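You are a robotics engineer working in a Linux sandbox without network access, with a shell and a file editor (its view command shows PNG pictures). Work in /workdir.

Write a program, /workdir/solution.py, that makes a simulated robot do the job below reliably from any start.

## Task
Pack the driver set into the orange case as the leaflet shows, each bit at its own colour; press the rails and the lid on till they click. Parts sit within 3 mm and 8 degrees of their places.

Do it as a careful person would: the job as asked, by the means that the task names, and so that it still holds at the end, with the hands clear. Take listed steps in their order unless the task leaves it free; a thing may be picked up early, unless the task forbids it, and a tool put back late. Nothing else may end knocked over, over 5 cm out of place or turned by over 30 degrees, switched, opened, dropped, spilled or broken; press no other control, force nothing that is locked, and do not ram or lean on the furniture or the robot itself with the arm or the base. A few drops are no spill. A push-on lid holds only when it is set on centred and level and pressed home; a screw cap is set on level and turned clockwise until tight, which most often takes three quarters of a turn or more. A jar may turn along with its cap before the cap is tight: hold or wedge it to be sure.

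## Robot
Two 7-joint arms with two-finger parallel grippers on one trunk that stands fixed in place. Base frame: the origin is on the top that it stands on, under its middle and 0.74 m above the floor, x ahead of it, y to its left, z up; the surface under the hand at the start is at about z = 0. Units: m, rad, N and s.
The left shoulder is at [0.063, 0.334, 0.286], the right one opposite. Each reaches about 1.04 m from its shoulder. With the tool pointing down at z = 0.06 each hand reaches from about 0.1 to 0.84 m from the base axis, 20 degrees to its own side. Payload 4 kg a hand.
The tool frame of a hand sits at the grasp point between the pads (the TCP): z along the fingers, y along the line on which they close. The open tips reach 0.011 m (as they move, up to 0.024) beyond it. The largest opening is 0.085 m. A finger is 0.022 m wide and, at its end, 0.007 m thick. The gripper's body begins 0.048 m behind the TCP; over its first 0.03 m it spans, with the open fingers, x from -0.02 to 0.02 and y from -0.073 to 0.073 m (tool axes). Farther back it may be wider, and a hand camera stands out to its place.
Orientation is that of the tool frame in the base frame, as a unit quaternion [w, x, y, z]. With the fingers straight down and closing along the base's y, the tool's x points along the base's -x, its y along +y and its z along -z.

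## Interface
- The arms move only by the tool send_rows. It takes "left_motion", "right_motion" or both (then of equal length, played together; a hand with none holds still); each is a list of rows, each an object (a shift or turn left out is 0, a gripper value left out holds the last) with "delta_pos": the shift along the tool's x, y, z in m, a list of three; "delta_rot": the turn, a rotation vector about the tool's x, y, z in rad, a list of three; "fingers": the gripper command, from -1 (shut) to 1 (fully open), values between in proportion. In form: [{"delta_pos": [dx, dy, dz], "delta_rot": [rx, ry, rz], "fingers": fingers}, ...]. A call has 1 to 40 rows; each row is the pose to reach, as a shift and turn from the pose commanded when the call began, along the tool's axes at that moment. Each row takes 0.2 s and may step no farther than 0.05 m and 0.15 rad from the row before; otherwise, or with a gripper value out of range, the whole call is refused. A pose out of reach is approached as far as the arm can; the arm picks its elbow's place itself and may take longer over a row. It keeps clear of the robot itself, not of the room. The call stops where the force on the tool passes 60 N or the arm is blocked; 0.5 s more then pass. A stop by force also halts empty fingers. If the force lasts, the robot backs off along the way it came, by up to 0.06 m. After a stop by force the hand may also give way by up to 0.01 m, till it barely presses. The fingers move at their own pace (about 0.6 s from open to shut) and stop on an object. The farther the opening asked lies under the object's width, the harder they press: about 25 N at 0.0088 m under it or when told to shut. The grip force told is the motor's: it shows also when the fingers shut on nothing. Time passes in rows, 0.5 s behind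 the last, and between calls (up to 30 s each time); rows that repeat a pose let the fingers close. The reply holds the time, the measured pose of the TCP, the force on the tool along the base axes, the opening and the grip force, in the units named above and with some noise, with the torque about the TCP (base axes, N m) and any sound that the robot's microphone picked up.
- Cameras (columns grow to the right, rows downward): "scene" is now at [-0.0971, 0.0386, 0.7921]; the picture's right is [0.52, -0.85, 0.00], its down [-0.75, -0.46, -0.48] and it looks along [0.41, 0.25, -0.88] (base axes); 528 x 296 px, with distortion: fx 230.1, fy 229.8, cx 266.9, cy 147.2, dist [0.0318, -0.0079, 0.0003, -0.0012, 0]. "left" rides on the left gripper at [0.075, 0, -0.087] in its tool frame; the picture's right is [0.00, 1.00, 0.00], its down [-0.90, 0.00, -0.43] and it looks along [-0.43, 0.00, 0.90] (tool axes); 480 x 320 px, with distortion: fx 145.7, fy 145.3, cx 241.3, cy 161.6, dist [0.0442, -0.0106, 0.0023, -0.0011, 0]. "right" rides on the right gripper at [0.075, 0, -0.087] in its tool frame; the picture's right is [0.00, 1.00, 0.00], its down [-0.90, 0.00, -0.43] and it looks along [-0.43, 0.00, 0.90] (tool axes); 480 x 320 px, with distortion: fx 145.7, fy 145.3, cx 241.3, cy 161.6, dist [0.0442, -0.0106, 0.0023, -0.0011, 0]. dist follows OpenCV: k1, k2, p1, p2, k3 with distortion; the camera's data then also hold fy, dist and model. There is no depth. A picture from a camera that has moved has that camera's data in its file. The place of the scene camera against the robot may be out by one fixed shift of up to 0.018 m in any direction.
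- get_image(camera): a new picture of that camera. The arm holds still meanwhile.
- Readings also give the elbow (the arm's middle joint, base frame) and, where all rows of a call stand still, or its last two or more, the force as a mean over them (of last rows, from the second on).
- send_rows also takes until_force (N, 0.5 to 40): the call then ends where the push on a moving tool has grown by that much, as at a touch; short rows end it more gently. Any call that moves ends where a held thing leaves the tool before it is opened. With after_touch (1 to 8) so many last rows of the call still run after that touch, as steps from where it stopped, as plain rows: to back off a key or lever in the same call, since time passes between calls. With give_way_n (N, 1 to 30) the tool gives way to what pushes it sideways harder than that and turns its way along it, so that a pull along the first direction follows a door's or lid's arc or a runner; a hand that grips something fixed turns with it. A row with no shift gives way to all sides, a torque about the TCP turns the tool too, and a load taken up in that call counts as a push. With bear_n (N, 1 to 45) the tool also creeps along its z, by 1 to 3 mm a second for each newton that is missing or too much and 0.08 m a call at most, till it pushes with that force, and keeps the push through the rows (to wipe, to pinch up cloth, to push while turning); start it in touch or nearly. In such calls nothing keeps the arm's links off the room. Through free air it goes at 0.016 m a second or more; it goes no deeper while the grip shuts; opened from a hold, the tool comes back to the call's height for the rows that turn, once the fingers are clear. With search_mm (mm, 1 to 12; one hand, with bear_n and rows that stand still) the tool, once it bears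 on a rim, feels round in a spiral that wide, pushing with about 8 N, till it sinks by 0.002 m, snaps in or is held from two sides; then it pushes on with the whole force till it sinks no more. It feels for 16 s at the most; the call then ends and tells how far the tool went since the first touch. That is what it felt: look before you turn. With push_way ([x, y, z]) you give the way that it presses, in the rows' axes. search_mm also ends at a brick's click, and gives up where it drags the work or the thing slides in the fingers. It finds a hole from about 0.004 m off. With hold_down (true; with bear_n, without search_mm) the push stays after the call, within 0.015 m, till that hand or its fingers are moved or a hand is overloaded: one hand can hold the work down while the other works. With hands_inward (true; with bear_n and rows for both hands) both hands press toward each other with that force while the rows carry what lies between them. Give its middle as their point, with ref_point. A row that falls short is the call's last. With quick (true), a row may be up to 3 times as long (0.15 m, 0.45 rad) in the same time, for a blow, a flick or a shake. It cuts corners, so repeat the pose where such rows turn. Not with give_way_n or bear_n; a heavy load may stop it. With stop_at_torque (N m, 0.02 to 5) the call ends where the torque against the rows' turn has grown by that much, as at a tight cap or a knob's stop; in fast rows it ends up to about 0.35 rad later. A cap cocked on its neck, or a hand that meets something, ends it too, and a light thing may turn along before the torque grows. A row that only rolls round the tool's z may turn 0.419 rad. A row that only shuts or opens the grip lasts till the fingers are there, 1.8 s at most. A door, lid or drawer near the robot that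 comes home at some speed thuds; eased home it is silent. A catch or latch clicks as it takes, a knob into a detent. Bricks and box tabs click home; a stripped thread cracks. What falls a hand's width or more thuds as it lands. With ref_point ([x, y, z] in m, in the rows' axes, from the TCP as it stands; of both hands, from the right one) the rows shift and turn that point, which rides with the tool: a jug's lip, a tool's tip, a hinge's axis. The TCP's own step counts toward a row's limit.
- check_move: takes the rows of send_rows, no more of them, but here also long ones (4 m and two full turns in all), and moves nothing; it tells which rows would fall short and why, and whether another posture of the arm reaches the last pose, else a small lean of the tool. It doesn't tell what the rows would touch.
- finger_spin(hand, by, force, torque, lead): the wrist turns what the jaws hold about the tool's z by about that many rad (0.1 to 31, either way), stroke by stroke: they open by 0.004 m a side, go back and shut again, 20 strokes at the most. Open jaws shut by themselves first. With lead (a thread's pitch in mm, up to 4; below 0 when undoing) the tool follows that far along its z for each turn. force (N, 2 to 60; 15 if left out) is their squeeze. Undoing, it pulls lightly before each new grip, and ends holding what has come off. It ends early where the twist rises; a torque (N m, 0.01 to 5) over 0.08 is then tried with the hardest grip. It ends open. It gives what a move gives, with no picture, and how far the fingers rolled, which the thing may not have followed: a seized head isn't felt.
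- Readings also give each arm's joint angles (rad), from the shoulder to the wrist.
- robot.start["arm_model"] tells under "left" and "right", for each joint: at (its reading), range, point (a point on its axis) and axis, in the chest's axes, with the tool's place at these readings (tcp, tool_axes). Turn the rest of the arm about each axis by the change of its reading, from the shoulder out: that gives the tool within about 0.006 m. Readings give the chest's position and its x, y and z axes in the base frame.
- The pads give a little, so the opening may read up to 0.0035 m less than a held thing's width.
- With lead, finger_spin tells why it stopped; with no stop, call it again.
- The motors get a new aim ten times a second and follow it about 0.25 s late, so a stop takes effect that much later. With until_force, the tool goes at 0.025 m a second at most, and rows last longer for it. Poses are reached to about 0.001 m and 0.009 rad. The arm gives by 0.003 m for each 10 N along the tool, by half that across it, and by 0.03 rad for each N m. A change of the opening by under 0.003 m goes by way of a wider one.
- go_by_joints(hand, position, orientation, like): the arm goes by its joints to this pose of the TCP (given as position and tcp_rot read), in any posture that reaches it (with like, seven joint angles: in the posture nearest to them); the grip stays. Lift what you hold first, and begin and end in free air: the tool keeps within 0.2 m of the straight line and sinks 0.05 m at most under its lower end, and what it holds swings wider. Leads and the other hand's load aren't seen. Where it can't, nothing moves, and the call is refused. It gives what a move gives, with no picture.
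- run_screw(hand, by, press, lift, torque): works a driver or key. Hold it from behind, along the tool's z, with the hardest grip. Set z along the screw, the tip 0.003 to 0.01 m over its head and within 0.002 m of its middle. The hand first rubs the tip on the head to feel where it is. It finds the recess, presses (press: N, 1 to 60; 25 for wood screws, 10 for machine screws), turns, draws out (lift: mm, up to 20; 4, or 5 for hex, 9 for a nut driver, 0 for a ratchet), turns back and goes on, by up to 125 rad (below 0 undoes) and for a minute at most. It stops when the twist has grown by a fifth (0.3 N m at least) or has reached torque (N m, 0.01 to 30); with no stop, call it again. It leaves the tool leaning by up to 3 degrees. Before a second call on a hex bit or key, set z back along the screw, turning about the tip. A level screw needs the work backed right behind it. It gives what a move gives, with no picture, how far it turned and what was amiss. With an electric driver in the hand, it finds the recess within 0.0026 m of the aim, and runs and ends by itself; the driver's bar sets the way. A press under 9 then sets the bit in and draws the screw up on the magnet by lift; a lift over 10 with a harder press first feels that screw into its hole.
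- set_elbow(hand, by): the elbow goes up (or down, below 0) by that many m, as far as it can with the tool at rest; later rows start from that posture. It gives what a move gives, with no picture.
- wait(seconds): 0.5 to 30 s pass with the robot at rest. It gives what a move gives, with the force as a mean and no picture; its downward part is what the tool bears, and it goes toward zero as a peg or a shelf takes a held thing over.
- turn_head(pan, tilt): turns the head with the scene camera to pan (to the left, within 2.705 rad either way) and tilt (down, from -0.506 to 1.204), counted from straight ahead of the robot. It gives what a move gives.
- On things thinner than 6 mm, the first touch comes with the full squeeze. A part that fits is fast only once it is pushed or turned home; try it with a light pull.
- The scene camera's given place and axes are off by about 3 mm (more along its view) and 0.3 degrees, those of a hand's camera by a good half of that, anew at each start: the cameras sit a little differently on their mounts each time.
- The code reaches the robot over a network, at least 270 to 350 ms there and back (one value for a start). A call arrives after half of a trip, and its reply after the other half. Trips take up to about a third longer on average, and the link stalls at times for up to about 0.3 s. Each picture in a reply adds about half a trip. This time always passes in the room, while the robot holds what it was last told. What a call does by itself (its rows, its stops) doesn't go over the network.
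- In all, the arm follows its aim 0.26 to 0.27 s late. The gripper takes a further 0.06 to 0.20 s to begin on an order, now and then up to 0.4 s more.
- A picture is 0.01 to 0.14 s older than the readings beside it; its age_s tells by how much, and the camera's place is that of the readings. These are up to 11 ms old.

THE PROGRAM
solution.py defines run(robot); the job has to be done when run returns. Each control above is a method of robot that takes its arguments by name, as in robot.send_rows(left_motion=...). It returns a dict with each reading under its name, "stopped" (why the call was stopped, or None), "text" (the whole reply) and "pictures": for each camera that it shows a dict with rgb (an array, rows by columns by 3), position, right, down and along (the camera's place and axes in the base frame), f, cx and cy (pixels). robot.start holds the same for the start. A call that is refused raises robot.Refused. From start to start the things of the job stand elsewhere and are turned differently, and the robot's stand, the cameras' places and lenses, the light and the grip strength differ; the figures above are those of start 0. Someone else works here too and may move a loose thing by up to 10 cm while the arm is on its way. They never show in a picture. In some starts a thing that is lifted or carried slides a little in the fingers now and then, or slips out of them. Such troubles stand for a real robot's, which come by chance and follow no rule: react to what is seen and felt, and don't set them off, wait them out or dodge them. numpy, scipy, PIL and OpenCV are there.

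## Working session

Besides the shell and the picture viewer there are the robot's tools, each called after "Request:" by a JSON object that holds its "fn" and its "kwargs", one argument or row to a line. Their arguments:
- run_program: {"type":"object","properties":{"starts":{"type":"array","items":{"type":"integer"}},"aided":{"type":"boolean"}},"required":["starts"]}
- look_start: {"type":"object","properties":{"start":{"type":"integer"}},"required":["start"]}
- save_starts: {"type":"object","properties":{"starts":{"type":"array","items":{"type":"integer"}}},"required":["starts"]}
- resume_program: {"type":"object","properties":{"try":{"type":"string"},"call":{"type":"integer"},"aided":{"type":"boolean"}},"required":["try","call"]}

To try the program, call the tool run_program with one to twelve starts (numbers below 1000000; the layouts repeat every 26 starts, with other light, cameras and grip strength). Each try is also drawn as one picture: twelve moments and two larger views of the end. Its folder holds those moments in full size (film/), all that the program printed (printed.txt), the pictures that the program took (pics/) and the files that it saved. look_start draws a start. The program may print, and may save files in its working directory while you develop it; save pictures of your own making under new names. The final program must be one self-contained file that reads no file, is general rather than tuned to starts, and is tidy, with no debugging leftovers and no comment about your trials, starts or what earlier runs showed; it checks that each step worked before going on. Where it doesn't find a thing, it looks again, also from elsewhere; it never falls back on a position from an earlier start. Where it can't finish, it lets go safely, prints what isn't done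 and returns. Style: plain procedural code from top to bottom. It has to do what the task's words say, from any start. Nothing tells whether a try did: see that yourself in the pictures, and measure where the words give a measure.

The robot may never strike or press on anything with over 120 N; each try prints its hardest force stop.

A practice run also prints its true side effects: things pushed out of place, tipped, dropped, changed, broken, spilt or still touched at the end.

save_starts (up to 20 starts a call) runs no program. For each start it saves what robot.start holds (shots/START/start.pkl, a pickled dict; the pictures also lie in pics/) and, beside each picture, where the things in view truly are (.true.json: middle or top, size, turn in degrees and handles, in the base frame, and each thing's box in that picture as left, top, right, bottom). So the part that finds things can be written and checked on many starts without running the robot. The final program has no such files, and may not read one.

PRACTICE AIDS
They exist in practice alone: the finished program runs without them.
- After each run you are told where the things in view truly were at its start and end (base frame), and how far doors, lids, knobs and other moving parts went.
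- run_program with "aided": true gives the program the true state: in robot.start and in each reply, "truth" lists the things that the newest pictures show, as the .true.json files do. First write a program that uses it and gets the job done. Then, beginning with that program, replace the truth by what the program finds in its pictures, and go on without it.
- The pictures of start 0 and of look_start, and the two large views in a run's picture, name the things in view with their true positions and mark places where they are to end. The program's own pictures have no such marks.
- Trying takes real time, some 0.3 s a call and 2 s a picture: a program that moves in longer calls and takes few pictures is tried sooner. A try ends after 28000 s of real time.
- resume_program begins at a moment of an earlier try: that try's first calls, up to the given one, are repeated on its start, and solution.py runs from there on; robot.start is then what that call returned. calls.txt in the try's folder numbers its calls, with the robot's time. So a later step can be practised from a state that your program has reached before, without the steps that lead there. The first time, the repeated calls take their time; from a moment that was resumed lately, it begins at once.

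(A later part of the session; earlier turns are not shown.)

```bash
cd /workdir && cat src/s1_shapes.py src/s2_vision.py
```

```text
"""Pack the driver set into the orange case and press the lid on."""
import contextlib
import functools
import itertools
import re

import cv2
import numpy as np
from scipy.ndimage import percentile_filter
from scipy.optimize import least_squares, linear_sum_assignment
from scipy.spatial.transform import Rotation

# ---------------------------------------------------------------- the things
# A pose is (x, y, z of the foot, yaw). Shapes are given in mm, all else in m.

WOOD, FOAM, BLACK = (160, 135, 100), (78, 77, 73), (35, 33, 32)
ORANGE, SHADE, STEEL = (205, 115, 58), (30, 14, 6), (160, 158, 150)
RED, TEAL = (175, 58, 46), (45, 100, 90)
MIRRORED, GREY = (130, 110, 82), (128, 122, 112)  # steel that mirrors the bench, and the room
BIT_COLOURS = {
    "red": (160, 58, 45), "orange": (190, 105, 45), "yellow": (190, 160, 45),
    "green": (62, 115, 55), "blue": (55, 80, 135), "purple": (105, 65, 125),
    "white": (200, 195, 180), "pink": (195, 115, 130),
}
# socket: (width across the flats of its hole, outer diameter)
SOCKETS = {"socket 8": (8, 13), "socket 10": (10, 15), "socket 12": (12, 17.5),
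           "socket 14": (14, 20), "socket 17": (17, 23)}
# rail: (length, its colours from the square end to the round one)
RAILS = {"long rail": (104, ("red", "orange", "yellow", "green", "blue")),
         "short rail": (64, ("purple", "white", "pink"))}
# In the leaflet's order: part -> (what takes it, x, y, z of its foot there, depth of the pocket)
PLACES = {
    "long rail": ("case", -36.5, 54, 10, 10), "short rail": ("case", 56, 54, 10, 10),
    "ratchet": ("case", 0, -19, 14, 6), "driver": ("case", -1, -52, 14, 6),
    "socket 8": ("case", -76, 16, 10, 10), "socket 10": ("case", -50, 16, 10, 10),
    "socket 12": ("case", -22, 16, 10, 10), "socket 14": ("case", 8, 16, 10, 10),
    "socket 17": ("case", 41, 16, 10, 10), "extension": ("case", 74, 16, 10, 10),
    "red": ("long rail", -40, 0, 10, 12), "orange": ("long rail", -20, 0, 10, 12),
    "yellow": ("long rail", 0, 0, 10, 12), "green": ("long rail", 20, 0, 10, 12),
    "blue": ("long rail", 40, 0, 10, 12), "purple": ("short rail", -20, 0, 10, 12),
    "white": ("short rail", 0, 0, 10, 12), "pink": ("short rail", 20, 0, 10, 12),
    "lid": ("case", 0, 0, 10, 10),
}
CASE_HALVES = np.array([0.098, 0.075])
CATCHES = {"long rail": (7, 11, 16), "short rail": (7, 11, 16), "lid": (22, 30, 38, 45)}  # forces to press them with


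def oblong(x0, x1, width, y=0):
    return np.array([(x0, y - width / 2), (x1, y - width / 2), (x1, y + width / 2), (x0, y + width / 2)])


def disc(x, diameter, y=0, sides=24):
    turn = np.arange(sides) * 2 * np.pi / sides
    return np.c_[x + diameter / 2 * np.cos(turn), y + diameter / 2 * np.sin(turn)]


def tongue(x0, x1, width, y=0):
    """An oblong whose end at x1 is bevelled."""
    return np.r_[oblong(x0, x1 - 0.25 * width, width, y), oblong(x0, x1, 0.45 * width, y)]


def prism(outline, *levels):
    return np.vstack([np.c_[outline, np.full(len(outline), z)] for z in levels]) / 1000


def rod(x0, x1, diameter, z, sides=16):
    return prism(disc(0, diameter, z, sides), x0, x1)[:, [2, 0, 1]]


def corners_of(solids):
    return np.vstack([solid[1] for solid in solids])


def build_shapes():
    """Each thing as convex solids in painting order: (colour, corners[, a rim it is seen through])."""
    pockets = [(tongue(-89, 16.5, 21.5, 54), 10), (tongue(23.5, 89, 21.5, 54), 10), (disc(74, 12.5, 16), 10),
               (disc(-50, 27, -19), 14), (np.r_[oblong(-45, -40, 13.5, -19), tongue(50, 63.5, 17, -19)], 14),
               (oblong(-65, 21, 21.5, -52), 14), (oblong(0, 62, 9.5, -52), 14)]
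    pockets += [(disc(PLACES[name][1], outer + 1.5, 16), 10) for name, (_, outer) in SOCKETS.items()]
    shapes = {"case": [((150, 70, 20), prism(oblong(-98, 98, 150), 0, 10)),
                       (ORANGE, prism(oblong(-98, 98, 150), 10)),
                       (BLACK, prism(oblong(-94.5, 94.5, 143), 10, 20)),
                       (FOAM, prism(oblong(-94.5, 94.5, 143), 20))]}
    shapes["case"] += [(SHADE, prism(outline, 20)) for outline, _ in pockets]
    shapes["case"] += [(ORANGE, prism(outline, floor), prism(outline, 20)) for outline, floor in pockets]
    for name, (length, colours) in RAILS.items():
        body = tongue(-length / 2, length / 2, 20)
        shapes[name] = [(BLACK, prism(body, 0, 22)), ((58, 55, 50), prism(body, 22))]
        for colour in colours:
            shapes[name] += [(BIT_COLOURS[colour], prism(disc(PLACES[colour][1], 16.5), 22)),
                             (BLACK, prism(disc(PLACES[colour][1], 8.5), 22))]
    shapes["ratchet"] = [(STEEL, prism(oblong(-45, -9, 10.5), 15)), (STEEL, prism(disc(-50, 24.5), 16)),
                         (RED, prism(tongue(-9, 62.5, 13.5), 0, 16)), (FOAM, prism(disc(-50, 17), 16)),
                         (STEEL, prism(oblong(-53.3, -46.7, 6.6), 24))]
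    shapes["driver"] = [(STEEL, rod(20, 62, 8, 11)),
                        (TEAL, np.r_[rod(-59, 17, 25, 11, 6), rod(-62, 20, 18, 11, 6)])]
    for name, (flats, outer) in SOCKETS.items():
        shapes[name] = [(MIRRORED, prism(disc(0, outer), 0, 27)), (STEEL, prism(disc(0, outer), 27)),
                        ((50, 46, 40), prism(disc(0, 1.06 * flats), 27))]
    shapes["extension"] = [(WOOD, prism(disc(0, 13), 0, 30)), (STEEL, prism(disc(0, 13), 30)),
                           (STEEL, prism(disc(0, 7.5), 30, 54))]
    for name, colour in BIT_COLOURS.items():
        shapes[name] = [(WOOD, prism(disc(0, 7), 0, 13)),
                        ([0.55 * value for value in colour], np.r_[prism(disc(0, 10.5), 13), prism(disc(0, 12), 30)]),
                        (colour, prism(disc(0, 12), 30)),
                        (MIRRORED, np.r_[prism(disc(0, 6.5), 30, 36), prism(disc(0, 4), 50)])]
    shapes["block"] = [(WOOD, prism(oblong(-108, 108, 44), 0, 18))]
    shapes["lid"] = [((118, 110, 85), prism(oblong(-98, 98, 150), 0, 68)), ((55, 50, 38), prism(oblong(-98, 98, 150), 0)),
                     ((110, 99, 72), prism(oblong(-95, 95, 144), 0)), ((50, 48, 46), prism(oblong(-36, 36, 14), 68, 91))]
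    return shapes


def build_lying_shapes():
    """The steel parts as they look once they have fallen over and mirror the room instead of the bench."""
    shapes = {"extension": [(GREY, prism(disc(0, 10.5), 0, 12)), (GREY, prism(disc(0, 13), 13, 30)),
                            (GREY, prism(disc(0, 7.5), 30, 54))]}
    shapes["ratchet"] = [(STEEL, prism(oblong(-53.3, -46.7, 6.6), 16, 24)), (STEEL, prism(oblong(-45, -9, 10.5), 1, 15)),
                         (STEEL, prism(disc(-50, 24.5), 0, 16)), (RED, prism(tongue(-9, 62.5, 13.5), 0, 16))]
    for name, (flats, outer) in SOCKETS.items():
        ring = disc(0, outer, sides=12)
        band = [np.r_[prism(ring[[k - 1, k]], 11.2), prism(ring[[k, k - 1]], 12.8)] for k in range(12)]
        shapes[name] = [(GREY, prism(ring, 0, 27)), ((50, 46, 40), prism(disc(0, 1.06 * flats), 27))]
        shapes[name] += [((70, 85, 125), facet) for facet in band]
    for name, colour in BIT_COLOURS.items():
        shapes[name] = [(GREY, prism(disc(0, 7), 0, 13)), (GREY, np.r_[prism(disc(0, 6.5), 30, 36), prism(disc(0, 4), 50)]),
                        (colour, prism(disc(0, 12), 13, 30))]
    return shapes


SHAPES, LYING_SHAPES = build_shapes(), build_lying_shapes()
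LEAFLET_LEAN = 0.61
# Areas of the bench by two corners, counted from the foot of the wall behind the case, with x into the wall.
BENCH = np.array([(-0.76, -0.9), (0.02, 0.56)])  # where things are looked for
SURVEYED = np.array([(-0.59, -0.63), (-0.17, 0.45)])  # the camera's places that show all of that
SPARE = np.array([(-0.66, -0.5), (-0.22, 0.3)])  # where a part may be set down
TALLEST = 0.145  # height to keep above where the bench has not been seen yet

# ---------------------------------------------------------------- geometry


def wrap(angle):
    return (angle + np.pi) % (2 * np.pi) - np.pi


def about_z(yaw):
    c, s = np.cos(yaw), np.sin(yaw)
    return np.array([[c, -s, 0], [s, c, 0], [0, 0, 1]])


def to_world(pose, points):
    return np.asarray(points) @ about_z(pose[3]).T + pose[:3]


def to_local(pose, points):
    return (np.asarray(points) - pose[:3]) @ about_z(pose[3])


def raster(low, high, level, cell):
    """Points of a level plane between two corners; columns run along x and rows along y."""
    x, y = np.meshgrid(np.arange(low[0], high[0], cell), np.arange(low[1], high[1], cell))
    return np.dstack([x, y, np.full_like(x, level)])


# ---------------------------------------------------------------- pictures


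def features(rgb):
    """Lightness, red against green and yellow against blue; each is zero on lit wood."""
    red, green, blue = np.moveaxis(np.float32(rgb) / np.float32(WOOD), -1, 0)
    root = np.sqrt((red + 2 * green + blue) / 4 + 0.1)
    return np.stack([root - np.float32(1.1 ** 0.5), (red - green) / root, ((red + green) / 2 - blue) / root], -1)


def make_view(picture, camera, hues):
    """A picture with its camera's data, balanced on the bench's wood: the commonest hue in the camera's tally."""
    rgb = np.float32(picture["rgb"]) + 2
    red, blue = np.log(rgb[..., 0] / rgb[..., 1]), np.log(rgb[..., 2] / rgb[..., 1])
    warm = (rgb[..., 1] > 60) & (rgb[..., 0] < 250) & (red - blue > 0.15) & (red < 0.4)
    counts, reds, blues = np.histogram2d(red[warm], blue[warm], 50, [[-0.1, 0.4], [-0.6, 0]])
    hues += counts
    i, j = np.unravel_index(cv2.GaussianBlur(hues, (0, 0), 2).argmax(), hues.shape)
    wood = warm & (abs(red - reds[i] - 0.005) < 0.04) & (abs(blue - blues[j] - 0.006) < 0.08)
    if wood.any():
        rgb *= np.float32(WOOD) / np.median(rgb[wood], 0)
    return {"camera": camera, "rgb": rgb, "eye": np.array(picture["position"], float),
            "axes": np.array([picture["right"], picture["down"], picture["along"]], float),
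            "focal": np.array([picture["f"], picture.get("fy", picture["f"])]),
            "centre": np.array([picture["cx"], picture["cy"]]), "dist": picture.get("dist", np.zeros(5))}


def matte(view):
    """The view with the highlights on steel dimmed to plain grey."""
    return {**view, "rgb": view["rgb"] / np.maximum(view["rgb"].min(-1, keepdims=True) / GREY[2], 1)}


def remount(view, mount):
    """The view with its camera shifted (mount[:3]) and turned (mount[3:]) along its own axes."""
    turn = Rotation.from_rotvec(mount[3:]).as_matrix()
    return {**view, "eye": view["eye"] + mount[:3] @ view["axes"], "axes": turn.T @ view["axes"]}


def project(view, points):
    """Pixels of points, and whether the picture shows them."""
    ahead = (points - view["eye"]) @ view["axes"].T
    depth = np.maximum(ahead[..., 2], 1e-3)
    x, y = np.clip(ahead[..., 0] / depth, -1.8, 1.8), np.clip(ahead[..., 1] / depth, -1.3, 1.3)
    k1, k2, p1, p2, k3 = view["dist"]
    r = x * x + y * y
    gain = 1 + r * (k1 + r * (k2 + r * k3))
    pixels = np.stack([x * gain + 2 * p1 * x * y + p2 * (r + 2 * x * x),
                       y * gain + p1 * (r + 2 * y * y) + 2 * p2 * x * y], -1) * view["focal"] + view["centre"]
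    rows, columns = view["rgb"].shape[:2]
    shown = ((pixels > 1) & (pixels < (columns - 2, rows - 2))).all(-1)
    if "range" in view:
        shown &= depth < view["range"][np.int32((y + 1.31) * 50), np.int32((x + 1.81) * 50)]
    return np.float32(pixels), shown


def sample(view, points):
    pixels, shown = project(view, points)
    return np.maximum(cv2.remap(view["rgb"], pixels, None, cv2.INTER_CUBIC), 0), shown


def cast(points, eye, level):
    """Where points appear on a level plane when seen from the eye; those about as high as the eye are kept near."""
    shifts = (points - eye)[:, :2] * ((points[:, 2] - level) / np.maximum(eye[2] - points[:, 2], 0.001))[:, None]
    return points[:, :2] + np.clip(shifts, -0.12, 0.12)


def faces_away(corners, eye):
    """Whether a solid is a flat face, with its corners anticlockwise, that shows its back to the eye."""
    normal = np.cross(corners[1] - corners[0], corners[2] - corners[0])
    return abs((corners - corners[0]) @ normal).max() < 1e-15 and (eye - corners[0]) @ normal < 0


def paint(solids, eye, plane, ground=WOOD):
    """How solids look from the eye, drawn on a raster of their own frame."""
    cell = plane[0, 1, 0] - plane[0, 0, 0]
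    canvas = np.full((3 * plane.shape[0], 3 * plane.shape[1], 3), ground, np.uint8)
    for colour, *corners in solids:
        if faces_away(corners[0], eye):
            continue
        hulls = [cv2.convexHull(np.float32((cast(c, eye, plane[0, 0, 2]) - plane[0, 0, :2]) * 3 / cell + 1))
                 for c in corners]
        hull = hulls[0] if len(hulls) == 1 else cv2.intersectConvexConvex(*hulls)[1]
        if hull is not None and (abs(hull) < 1e5).all():
            cv2.fillPoly(canvas, [np.int32(np.round(hull))], colour)
    return cv2.resize(np.float32(canvas), plane.shape[1::-1], interpolation=cv2.INTER_AREA)


def match_edges(view, solids, pose, reach, ground=WOOD):
    """Slide the painted thing's edges across the picture's, up to `reach` pixels to each side.

    Gives for each edge point its place and normal, the ray along which it was found and how alike it looked.
    """
    eye = to_local(pose, view["eye"])
    corners = corners_of(solids)
    level = corners[:, 2].mean()
    cell = np.linalg.norm(eye - (0, 0, level)) / view["focal"][0] / 3
    outline = cast(corners, eye, level)
    half, slide = 6, int(3 * reach)
    plane = raster(outline.min(0) - 12 * cell, outline.max(0) + 12 * cell, level, cell)
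    drawing = paint(solids, eye, plane, ground)
    rows, columns = np.nonzero(cv2.Canny(np.uint8(drawing), 30, 60))
    rows, columns = rows[::1 + len(rows) // 900], columns[::1 + len(rows) // 900]
    sharp = cv2.GaussianBlur(drawing, (0, 0), 1.2)
    gx, gy = (cv2.Sobel(sharp, -1, *order)[rows, columns] for order in ((1, 0), (0, 1)))
    angle = np.arctan2(2 * (gx * gy).sum(1), (gx * gx - gy * gy).sum(1)) / 2
    normals = np.c_[np.cos(angle), np.sin(angle), 0 * angle]
    points = plane[rows, columns]
    lines = points[:, None] + normals[:, None] * cell * np.arange(-half - slide, half + slide + 1)[:, None]
    cells = np.float32((lines[:, slide:-slide, :2] - plane[0, 0, :2]) / cell)
    expected = np.diff(features(cv2.remap(cv2.GaussianBlur(drawing, (0, 0), 1.8), cells, None, cv2.INTER_LINEAR)), axis=1)
    colours, shown = sample(view, to_world(pose, lines))
    seen = np.lib.stride_tricks.sliding_window_view(np.diff(features(colours), axis=1), 2 * half, axis=1)
    power = (expected ** 2).sum((1, 2))[:, None] + 1e-9
    alike = np.einsum("nkc,nsck->ns", expected, seen) / np.sqrt(power * ((seen ** 2).sum((2, 3)) + 0.1 * power))
    shifts = np.arange(-slide, slide + 1)
    best = (alike * (1 - 0.3 * (shifts / slide) ** 2))[:, 1:-1].argmax(1) + 1
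    before, peak, after = (alike[np.arange(len(best)), best + k] for k in (-1, 0, 1))
    shift = shifts[best] + np.clip((after - before) / np.maximum(4 * peak - 2 * before - 2 * after, 1e-6), -1, 1)
    rays = (to_world(pose, points + normals * cell * shift[:, None]) - view["eye"]) @ view["axes"].T
    keep = shown.all(1)
    return {"points": points[keep], "normals": normals[keep], "rays": rays[keep], "pixel": 3 * cell,
            "weights": np.clip(2 * peak[keep] - 0.8, 0, 1), "alike": alike[keep, slide], "share": keep.mean()}


def edge_errors(view, edges, pose):
    """Weighted distances, in pixels, of matched edges from where the pose puts them."""
    eye = to_local(pose, view["eye"])
    rays = edges["rays"] @ view["axes"] @ about_z(pose[3])
    found = eye + rays * ((edges["points"][:, 2] - eye[2]) / rays[:, 2])[:, None]
    return edges["weights"] * ((found - edges["points"]) * edges["normals"]).sum(1) / edges["pixel"]


def fit(views, solids, pose, free=(0, 1, 3), ground=WOOD, reaches=(4, 2, 1)):
    """Refine the free entries of a pose on the views; also tell how well the thing matches there (up to 1)."""
    pose = np.array(pose, float)
    steps = np.diag([0.001, 0.001, 0.001, 0.02])[list(free)]
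    for reach in reaches:
        matches = [match_edges(view, solids, pose, reach, ground) for view in views]

        def errors(change):
            return np.concatenate([edge_errors(view, edges, pose + change @ steps)
                                   for view, edges in zip(views, matches)] + [0.1 * change])

        pose = pose + least_squares(errors, np.zeros(len(free)), loss="soft_l1", f_scale=0.3, ftol=1e-4).x @ steps
    alike = np.concatenate([edges["alike"] for edges in matches])
    return pose, alike.mean() if max(edges["share"] for edges in matches) > 0.2 else 0.0


def fit_mount(views, solids, pose):
    """The error of a hand camera's mount that makes its views of one thing agree."""
    steps = np.array([0.001, 0.001, 0.0005, 0.02] + [0.002] * 3 + [0.003] * 3)
    values = np.r_[pose, np.zeros(6)]
    prior = np.array([0, 0, 10, 0, 1, 1, 1, 1, 1, 1])
    for reach in (5, 2, 1):
        matches = [match_edges(remount(view, values[4:]), solids, values[:4], reach) for view in views]

        def errors(scaled):
            trial = scaled * steps
            return np.concatenate([edge_errors(remount(view, trial[4:]), edges, trial[:4])
                                   for view, edges in zip(views, matches)] + [prior * scaled])

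        values = least_squares(errors, values / steps, loss="soft_l1", f_scale=0.3).x * steps
    return values[4:], values[:4]


def preference(view, pose, corners, first, second):
    """By how much the view, round these corners, is more like the first solids than the second; 0 if out of sight."""
    eye, level = to_local(pose, view["eye"]), corners[:, 2].mean()
    outline = cast(corners, eye, level)
    plane = raster(outline.min(0) - 0.004, outline.max(0) + 0.004, level, 0.001)
    colours, shown = sample(view, to_world(pose, plane))
    images = features([colours] + [cv2.GaussianBlur(paint(solids, eye, plane), (0, 0), 1) for solids in (first, second)])
    weights = cv2.GaussianBlur(np.float32(np.linalg.norm(images[1] - images[2], axis=-1) > 0.05), (0, 0), 1.5)
    if weights[shown].sum() <= weights.sum() / 2:
        return 0.0
    values = images[:, shown] - np.average(images[:, shown], 1, weights[shown])[:, None]
    alike = np.corrcoef((values * np.sqrt(weights[shown, None])).reshape(3, -1))[0]
    return alike[1] - alike[2]


def mosaic(views, plane):
    """The plane's colours, each taken from the views that see it most steeply, and where any does."""
    total, weights = np.float32(WOOD) * 1e-6, 1e-6
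    for view in views:
        colours, shown = sample(view, plane)
        offset = view["eye"] - plane
        steep = offset[..., 2] / np.linalg.norm(offset, axis=-1)
        weight = cv2.blur(np.float32(cv2.erode(np.uint8(shown), np.ones((9, 9)))), (9, 9)) * steep ** 16
        total, weights = total + colours * weight[..., None], weights + weight[..., None]
    return np.float32(total / weights), weights[..., 0] > 1e-4


def detail(rgb, width):
    values = features(rgb)
    return values - cv2.GaussianBlur(values, (0, 0), width)


def likeness_map(views, solids, plane, yaws, ground=WOOD):
    """How much each place of the plane looks like the thing from above, and at which of the yaws."""
    cell = plane[0, 1, 0] - plane[0, 0, 0]
    eye = np.array([0, 0, np.median([view["eye"][2] for view in views])])
    size = np.linalg.norm(cast(corners_of(solids), eye, plane[0, 0, 2]), axis=1).max()
    half = int(size / cell) + 5
    patch = raster([-half * cell] * 2, [(half + 0.5) * cell] * 2, plane[0, 0, 2], cell)
    colours, known = mosaic(views, plane)
    image = cv2.copyMakeBorder(detail(colours, 4), *[half] * 4, cv2.BORDER_CONSTANT)
    energy = (image ** 2).sum(-1)
    maps = []
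    for yaw in yaws:
        turned = [(colour, *[c @ about_z(yaw).T for c in corners]) for colour, *corners in solids]
        template = detail(cv2.GaussianBlur(paint(turned, eye, patch, ground), (0, 0), 0.8), 4)
        power = (template ** 2).sum(-1)
        support = cv2.dilate(np.float32(power > 0.004 * power.max()), np.ones((3, 3)))
        maps.append(cv2.matchTemplate(image, template, cv2.TM_CCORR) / np.sqrt(
            power.sum() * (cv2.matchTemplate(energy, support, cv2.TM_CCORR) + 0.2 * power.sum())))
    return np.max(maps, 0) * known, np.array(yaws)[np.argmax(maps, 0)]


def oddity_map(views, plane, levels):
    """How surely something small stands at each place: at these levels it differs from its surroundings in all views."""
    total, weights = 0, 0.15
    for view in views:
        rgb = np.uint8(np.clip(0.8 * cv2.GaussianBlur(view["rgb"], (0, 0), 0.8), 0, 255))
        odd = np.linalg.norm((features(rgb) - features(cv2.medianBlur(rgb, 19))) * (0.5, 1, 1), axis=-1)
        odd = np.float32(cv2.GaussianBlur(odd, (0, 0), 0.8))
        values, shown = zip(*[sample({**view, "rgb": odd}, plane + level * UP) for level in levels])
        weight = np.all(shown, 0) * (view["eye"][2] / np.linalg.norm(view["eye"] - plane, axis=-1)) ** 5
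        total, weights = total + weight * np.log(np.mean(values, 0) / 0.01 + 0.3), weights + weight
    values = cv2.GaussianBlur(np.float32(total / weights), (0, 0), 1)
    ring = cv2.circle(np.zeros((21, 21), np.uint8), (10, 10), 10, 1)
    return values - percentile_filter(values, 85, footprint=ring) / 2


def border_contrast(views, poses, inside, outside, channel):
    """For each pose, how much brighter one colour channel is at the inside points than at the outside ones."""
    turns = np.array([about_z(yaw) for yaw in poses[:, 3]])
    total, count = 0, 0.2 * len(inside)
    for view in views:
        (bright, shown), (dim, also) = (sample(view, poses[:, None, :3] + points @ turns.transpose(0, 2, 1))
                                        for points in (inside, outside))
        step = np.log((bright[..., channel] + 10) / (dim[..., channel] + 10))
        total = total + (np.clip(step, -0.1, 0.25) * (shown & also)).sum(1)
        count = count + (shown & also).sum(1)
    return total / count / 0.25


def pose_grid(origin, xs, ys, yaws):
    """Poses at these shifts and turns from a pose."""
    steps = np.array(list(itertools.product(xs, ys, [0], yaws)))
    return np.c_[to_world(origin, steps[:, :3]), origin[3] + steps[:, 3]]


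def find_heading(view):
    """The base's pose if it faced the wall, which runs the way that most of the long edges in the view do."""
    def straightness(pose):
        colours, shown = sample(view, to_world(pose, raster((-0.6, -1.5), (1, 1.5), 0, 0.01)))
        steps = np.clip(np.diff(np.log(colours + 10) @ [(1, 3), (0, 0), (0, -3)], axis=1), -0.15, 0.15)
        return ((steps * (shown[:, 1:] & shown[:, :-1])[..., None]).sum(0) ** 2).sum()

    return max(pose_grid(np.zeros(4), [0], [0], np.arange(-1.1, 1.1, 0.015)), key=straightness)


def leaflet_contrast(views, poses, width):
    """How well a leaning white sheet shows at each pose: the middle of its front edge, x pointing to its back."""
    def border(inset):
        along, up = np.linspace(-0.2, 0.2, 14), np.linspace(0.02, 0.3, 10)
        spots = [(y, inset) for y in along] + [(y, 0.32 - inset) for y in along]
        spots += [(side * (0.21 - inset), s) for s in up for side in (-1, 1)]
        return np.array([(s * np.sin(LEAFLET_LEAN), y, s * np.cos(LEAFLET_LEAN)) for y, s in spots])

    return border_contrast(views, poses, border(width), border(-width), 2)


def refine_leaflet(views, pose):
    for width in (0.012, 0.004, 0.004):
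        near = pose_grid(pose, *[width * np.linspace(-5, 5, 15)] * 2, width * np.linspace(-10, 10, 9))
        pose = near[leaflet_contrast(views, near, width).argmax()]
    return pose


def find_leaflets(views, heading):
    poses = pose_grid(heading, np.arange(0.2, 0.66, 0.015), np.arange(-1.1, 1.1, 0.015), np.linspace(-0.24, 0.24, 7))
    scores = leaflet_contrast(views, poses, 0.015)
    leaflets = []
    while scores.max() > 0.45:
        leaflets.append(refine_leaflet(views, poses[scores.argmax()]))
        scores[abs(to_local(leaflets[-1], poses[:, :3])[:, 1]) < 0.4] = 0
    return leaflets


def find_wall(views, heading, leaflets):
    """Pose of the foot of the wall that lies ahead of a pose, behind the leaflets."""
    nearest = max([to_local(heading, pose[:3])[0] + 0.17 for pose in leaflets], default=0.4)
    line = np.c_[np.zeros(80), np.linspace(-1.2, 1.2, 80), np.zeros(80)]
    poses = pose_grid(heading, np.arange(nearest, nearest + 0.2, 0.004), [0], [0])
    return poses[border_contrast(views, poses, line - (0.008, 0, 0), line + (0.008, 0, 0), 0).argmax()]
```

```bash
cd /workdir && cat src/s3_motion.py; cp -r src src_v26
```

```text
# ---------------------------------------------------------------- the arms and the room

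SHOULDERS = {"left": np.array([0.06, 0.33, 0.286]), "right": np.array([0.06, -0.33, 0.286])}
UPPER_ARM, FOREARM, WRIST_TO_TCP = 0.4208, 0.3143, 0.3095
TCP_TO_TIP = 0.024
LOOKING_GAP = 0.03  # the fingers' opening for views that are compared with each other
MOST_BUMPS = 4  # after so many blocked moves the map of the room is no longer trusted
CAMERA_IN_TOOL = np.array([0.075, 0, -0.087])
CAMERA_AXES = np.array([(0, 1, 0), (-0.9026, 0, -0.4305), (-0.4305, 0, 0.9026)])  # right, down, along
UP = np.array([0, 0, 1.0])
BENCH_BOX = (-UP, np.eye(3), (2, 2, 1), 0)

# What is known during a run: the robot, its last readings, the poses of the things, and so on.
known = {}


def tool_axes(yaw, pitch=0.0):
    """Fingers down, the hand's camera looking along yaw; pitch swings the fingertips that way."""
    c, s = np.cos(pitch), np.sin(pitch)
    return about_z(yaw) @ np.array([[-c, 0, s], [0, 1, 0], [-s, 0, -c]])


def joints_for(hand, position, axes):
    """The joint angles of the elbow-up posture at a tool pose, or None if it is out of reach."""
    wrist = position - WRIST_TO_TCP * axes[:, 2] - SHOULDERS[hand]
    span = np.linalg.norm(wrist)
    if not 0.25 < span < 0.728 or np.hypot(*wrist[:2]) < 0.12:
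        return None
    azimuth = np.arctan2(wrist[1], wrist[0])
    elbow = np.arccos((span ** 2 - UPPER_ARM ** 2 - FOREARM ** 2) / (2 * UPPER_ARM * FOREARM))
    shoulder = np.arccos(wrist[2] / span) - np.arctan2(FOREARM * np.sin(elbow), UPPER_ARM + FOREARM * np.cos(elbow))
    c, s = np.cos(shoulder + elbow), np.sin(shoulder + elbow)
    rest = np.array([[c, 0, -s], [0, 1, 0], [s, 0, c]]) @ about_z(-azimuth) @ axes * (-1, -1, 1)
    side = np.sign(SHOULDERS[hand][1])
    joints = np.array([-side * azimuth, shoulder, 0, elbow, side * np.arctan2(rest[1, 2], rest[0, 2]),
                       np.arccos(np.clip(rest[2, 2], -1, 1)), side * np.arctan2(rest[2, 1], -rest[2, 0])])
    return joints if (abs(joints) < (2.3, 2.1, 1, 2.52, 2.0, 2.0, 2.92)).all() else None


def arm_at(hand, joints):
    """The tool's position and axes, and the places of the seven joints, at these joint angles."""
    model = known["robot"].start["arm_model"][hand]
    turn, shift, places = np.eye(3), np.array(known["readings"]["chest position"]), []
    for axis, point, angle in zip(np.array(model["axis"]), np.array(model["point"]), joints - model["at"]):
        places.append(turn @ point + shift)
        step = cv2.Rodrigues(axis * angle)[0]
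        shift, turn = shift + turn @ (point - step @ point), turn @ step
    return turn @ model["tcp"] + shift, turn @ np.transpose(model["tool_axes"]), np.array(places)


def hand_balls(opening):
    """The hand as balls (x, y, z, radius) in the tool frame."""
    pad = opening / 2
    side = np.array([(0.0075, pad + 0.0035, 0.0205, 0.0035), (-0.0075, pad + 0.0035, 0.0205, 0.0035),
                     (0.005, pad + 0.006, 0.008, 0.006), (-0.005, pad + 0.006, 0.008, 0.006),
                     (0, pad + 0.011, -0.012, 0.015), (0, 0.6 * pad + 0.028, -0.035, 0.018),
                     (0, 0.2 * pad + 0.046, -0.06, 0.021), (0, 0.02, -0.07, 0.023), (0.06, 0.026, -0.152, 0.028)])
    middle = [(0, 0, -0.115, 0.045), (-0.035, 0, -0.1, 0.023), (0.08, 0, -0.1, 0.024), (0.05, 0, -0.11, 0.025),
              (0, 0, -0.18, 0.048), (0, 0, -0.24, 0.048), (0, 0, -0.31, 0.055)]
    return np.vstack([side, side * (1, -1, 1, 1), middle])


def box_around(pose, corners):
    """A box as (centre, axes, half sizes, rounding) round corners given in the pose's frame."""
    low, high = corners.min(0), corners.max(0)
    return to_world(pose, (low + high) / 2), about_z(pose[3]), (high - low) / 2, 0.0


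def ball_boxes(position, axes, balls):
    return [(position + axes @ ball[:3], np.eye(3), np.zeros(3), ball[3]) for ball in balls]


def robot_boxes():
    """The camera mast, the arms' columns and a hand that is out of use."""
    pieces = [((0, 0, 0.01), (0.03, 0.03, 0), 0.025), ((-0.01, 0, 0.07), (0.06, 0.02, 0.05), 0.012),
              ((-0.07, 0, 0.45), (0.05, 0, 0.35), 0.03)]
    for hand, (x, y, z) in SHOULDERS.items():
        pieces += [((x, y, z / 2), (0, 0, z / 2), 0.05), ((x, y, z), (0, 0, 0.05), 0.072)]
        pieces += [(reading(hand, "position") + 0.2 * UP, (0, 0, 0.15), 0.1)] * (hand not in known["arms"])
    return [(centre, np.eye(3), halves, rounding) for centre, halves, rounding in pieces]


def room_boxes(leaflets, wall):
    boxes = [box_around(wall, np.array([(0, -2, -1), (1, 2, 2)]))]
    for pose in leaflets:
        lean = about_z(pose[3]) @ Rotation.from_euler("y", LEAFLET_LEAN).as_matrix()
        boxes += [(pose[:3] + lean @ (0.08, 0, 0.16), lean, (0.08, 0.21, 0.162), 0.004)]
    return boxes


def boxes_of(name):
    slender = name in ("lid", "extension", "ratchet", "driver") or name in BIT_COLOURS and name in known["strayed"]
    pieces = [[solid] for solid in shape_of(name)] if slender else [shape_of(name)]
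    return [box_around(known["poses"][name], corners_of(piece)) for piece in pieces]


def thing_boxes(*but):
    """Boxes round the things of the job, except the named ones."""
    return [box for name in known["poses"] if name not in but for box in boxes_of(name)]


def stacked(boxes):
    return [np.array(column, float) for column in zip(*boxes)]


def obstacles(*but, also=()):
    return stacked([*known["fixed"], *known["clutter"], *thing_boxes(*but), *also])


def distances(boxes, points):
    """How far each point is from the nearest box."""
    centres, axes, halves, roundings = boxes
    out = abs(np.einsum("pbi,bij->pbj", points[:, None] - centres, axes)) - halves
    return (np.linalg.norm(np.maximum(out, 0), axis=2) + np.minimum(out.max(2), 0) - roundings).min(1)


def clearance(boxes, position, axes, balls):
    """The least room round the hand; the fingers themselves may come right down to the bench."""
    centres = position + balls[:, :3] @ axes.T
    over_bench = (centres[:, 2] - balls[:, 3])[balls[:, 3] > 0.016]
    return min((distances(boxes, centres) - balls[:, 3]).min(), over_bench.min())


# ---------------------------------------------------------------- moving


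def note(reply, hand=None):
    """Keep the readings, and which catches hold: a snap or a pop comes from the one nearest to the moving hand."""
    known["readings"].update(reply)
    heard = " ".join(line for line in reply["text"].splitlines() if line.startswith("heard"))
    for sound in re.findall("snap|pop", heard):
        catches = [name for name in CATCHES if name in (*known["packed"], known["held"])
                   and (name in known["caught"]) == (sound == "pop")]
        if hand and catches:
            gaps = [place_of(name, known["poses"]["case"])[:3] - reading(hand, "position") for name in catches]
            known["caught"] ^= {catches[np.linalg.norm(gaps, axis=1).argmin()]}
    return reply


def reading(hand, what):
    return np.array(known["readings"][f"{hand}_{what}"], float)


def tool_pose(hand):
    return reading(hand, "position"), Rotation.from_quat(np.roll(reading(hand, "tcp_rot"), -1)).as_matrix()


def glide(hand, position=None, axes=None, opening=None, step=0.02, hold=0, **options):
    """Move the tool along a straight line, set the fingers' opening, and stay for `hold` more rows."""
    start, frame = known["aims"][hand]
    position, axes = start if position is None else position, frame if axes is None else axes
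    way, turn = position - start, Rotation.from_matrix(frame.T @ axes).as_rotvec()
    count = min(40, 1 + int(max(np.linalg.norm(way) / step, np.linalg.norm(turn) / 0.1)))
    shares = np.minimum(np.arange(1, count + hold + 1) / count, 1)
    rows = [{"delta_pos": list(way @ frame * share), "delta_rot": list(turn * share)} for share in shares]
    if opening is not None:
        rows[0]["fingers"] = float(np.clip(opening / 0.0425 - 1, -1, 1))
    stopped = note(known["robot"].send_rows(**{f"{hand}_motion": rows}, **options), hand)["stopped"]
    if stopped and "row's line" not in stopped:
        position, axes = tool_pose(hand)
    elif stopped:
        position = start + way * ((reading(hand, "position") - start) @ way) / (way @ way + 1e-12)
    elif "bear_n" in options:
        position = reading(hand, "position")
    known["aims"][hand] = position, axes
    return not stopped


def swing(hand, position, axes, joints):
    """Move by the joints, in pieces whose arcs keep near the straight line; tells whether the tool got there."""
    robot, halfway = known["robot"], (reading(hand, "joint angles") + joints) / 2
    start, middle = reading(hand, "position"), arm_at(hand, halfway)[:2]
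    if np.linalg.norm(middle[0] - (start + position) / 2) > 0.12 or middle[0][2] < min(start[2], position[2]) - 0.025:
        return swing(hand, *middle, halfway) and swing(hand, position, axes, joints)
    reply = note(robot.go_by_joints(hand=hand, position=list(position), like=list(joints),
                                    orientation=list(np.roll(Rotation.from_matrix(axes).as_quat(), 1))), hand)
    known["aims"][hand] = tool_pose(hand) if reply["stopped"] else (position, axes)
    known["bumps"] += bool(reply["stopped"]) and "left the tool" not in reply["stopped"]
    return not reply["stopped"]


def forearm_room(hand, joints, boxes):
    places = arm_at(hand, joints)[2]
    return distances(boxes, np.linspace(places[3], places[5], 6)).min() - 0.055


def swing_is_clear(hand, start, end, boxes, balls, ends):
    """Whether hand and forearm keep their distance between two postures; near the ends of the way less will do."""
    for share in np.linspace(0, 1, 4 + int(abs(end - start)[:6].max() / 0.03 + abs(end - start)[6] / 0.15))[1:]:
        joints = start + share * (end - start)
        position, axes, _ = arm_at(hand, joints)
        wanted = np.min([rooms - 0.004 + 0.1 * np.linalg.norm(position - point) for point, rooms in ends], 0)
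        rooms = clearance(boxes, position, axes, balls), forearm_room(hand, joints, boxes)
        if (rooms < np.minimum(wanted, 0.02)).any():
            return False
    return True


def raised(hand, position, axes, by):
    """A tool pose higher up, drawn toward the shoulder where the arm would not reach it."""
    wrist = position + by * UP - WRIST_TO_TCP * axes[:, 2] - SHOULDERS[hand]
    spare = 1 - np.sqrt(max(0.72 ** 2 - wrist[2] ** 2, 0)) / np.hypot(*wrist[:2])
    return position + by * UP - max(spare, 0) * wrist * (1, 1, 0), axes


def other_hand(hand):
    return "left" if hand == "right" else "right"


def park(hand, also=()):
    """Swing an arm that is in use out to its own side."""
    side = np.sign(SHOULDERS[hand][1])
    position = np.array([0.06, 0.68 * side, 0.32])
    parked = hand not in known["arms"] or np.linalg.norm(reading(hand, "position") - position) < 0.02
    return parked or route(hand, position, tool_axes(-side * np.pi / 2), also)


def route(hand, position, axes, also=()):
    """Take the hand, and what it holds, to a pose by the lowest way that has room."""
    boxes = obstacles(known["held"], also=[BENCH_BOX, *also])
    balls = np.vstack([hand_balls(reading(hand, "gripper_width")), known["load"]])
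    here, start, end = tool_pose(hand), reading(hand, "joint angles"), joints_for(hand, position, axes)
    ends = [(pose[0], np.array([clearance(boxes, *pose, balls), forearm_room(hand, joints, boxes)]))
            for pose, joints in ((here, start), ((position, axes), end))]
    ways = [[]]
    for by in (0.04, 0.08, 0.14, 0.22, 0.3):
        first, last = raised(hand, *here, by), raised(hand, position, axes, by)
        ways += [[first], [last], [first, last]]
        for yaw in (2.0, np.pi, -2.0):
            middle = SHOULDERS[hand] * (1, 0.6, 0) + (0.26, 0, 0.14 + by), tool_axes(yaw)
            ways += [[middle], [first, middle, last]]
    for way in ways:
        stops = way + [(position, axes)]
        postures = [reading(hand, "joint angles")] + [joints_for(hand, *stop) for stop in stops]
        if all(posture is not None for posture in postures) and all(
                swing_is_clear(hand, a, b, boxes, balls, ends) for a, b in zip(postures, postures[1:])):
            with contextlib.suppress(known["robot"].Refused):
                return all(swing(hand, *stop, posture) for stop, posture in zip(stops, postures[1:]))
    return False


def travel(hand, position, axes):
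    """Like route, after the other arm has got out of the way."""
    known["hand"] = hand
    return known["bumps"] < MOST_BUMPS and park(other_hand(hand)) and route(hand, position, axes)


def effort(hand, joints):
    """A small cost for changing hands and for turning the joints far."""
    return 0.4 * (hand != known["hand"]) + 0.05 * abs(joints - reading(hand, "joint angles")).max()


# ---------------------------------------------------------------- looking


def clear_range(view, gap):
    """How deep a hand camera sees in each direction, past its fingers and up to the fixed things."""
    rays = raster((-1.8, -1.3), (1.81, 1.31), 1, 0.02)
    x, y = abs(rays[..., 0]), rays[..., 1]
    depth = np.where((y < 0.06 + 0.5 * np.maximum(x - 0.6, 0)) | ((y < 0.3) & (x < (gap / 2 - 0.003) / 0.135)), 9.0, 0)
    for centre, axes, half, rounding in known["fixed"]:
        start, way = (view["eye"] - centre) @ axes, rays @ view["axes"] @ axes + 1e-12
        faces = [(side * np.add(half, 0.9 * rounding) - start) / way for side in (-1, 1)]
        enters, leaves = np.minimum(*faces).max(-1), np.maximum(*faces).min(-1)
        depth = np.where((0 < enters) & (enters < leaves), np.minimum(depth, enters + 0.025), depth)
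    return depth


def snap(camera):
    """A new view. A hand camera's reported place is first brought in line with the hand's own readings."""
    picture = known["robot"].get_image(camera=camera)["pictures"][camera]
    view = make_view(picture, camera, known["hues"].setdefault(camera, np.zeros((50, 50))))
    if camera == "scene":
        return view
    position, axes = tool_pose(camera)
    known["biases"][camera].append(np.r_[position + axes @ CAMERA_IN_TOOL - view["eye"],
                                         Rotation.from_matrix(axes @ CAMERA_AXES.T @ view["axes"]).as_rotvec()])
    bias = np.median(known["biases"][camera], 0)
    view.update(eye=view["eye"] + bias[:3], axes=Rotation.from_rotvec(bias[3:]).apply(view["axes"]))
    view["range"] = clear_range(view, 0 if known["held"] else reading(camera, "gripper_width"))
    view["tool"] = known["aims"][camera]
    return remount(view, known["mounts"][camera])


def look_at(point, distance, hand=None, yaw=None, slant=0.08):
    """A hand camera's view of a point from as steeply above as there is room for; hand and yaw are wishes."""
    boxes, screens = obstacles(known["held"]), stacked(known["fixed"] + thing_boxes(known["held"]))
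    options = []
    for arm, turn, pitch, tip, aside in itertools.product(
            [known["hand"]] if known["held"] else known["arms"], np.arange(-5, 7) * np.pi / 6,
            (0, -0.3, 0.3, -0.6, 0.6), (slant, 0.3), (0, -0.3, 0.3)):
        axes = tool_axes(turn + (yaw or 0), pitch)
        sight = axes @ (-tip, aside, 1) / np.linalg.norm((tip, aside, 1))
        position = point - distance * sight - axes @ CAMERA_IN_TOOL
        position = position - sight * max(0.105 - position[2], 0) / -sight[2]
        joints = joints_for(arm, position, axes)
        if joints is not None:
            cost = 2.5 * np.arccos(-sight[2]) + 2 * abs(pitch) + effort(arm, joints)
            cost += (hand not in (None, arm)) * 3 + (yaw is not None) * 0.9 * abs(turn)
            options.append((cost, arm, position, axes, sight))
    for _, arm, position, axes, sight in sorted(options, key=lambda option: option[0]):
        balls = np.vstack([hand_balls(reading(arm, "gripper_width")), known["load"]])
        line_of_sight = point - np.linspace(0.08, distance, 8)[:, None] * sight
        if clearance(boxes, position, axes, balls) > 0.015 and distances(screens, line_of_sight).min() > 0.01:
            if travel(arm, position, axes):
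                return snap(arm)
    return None
```

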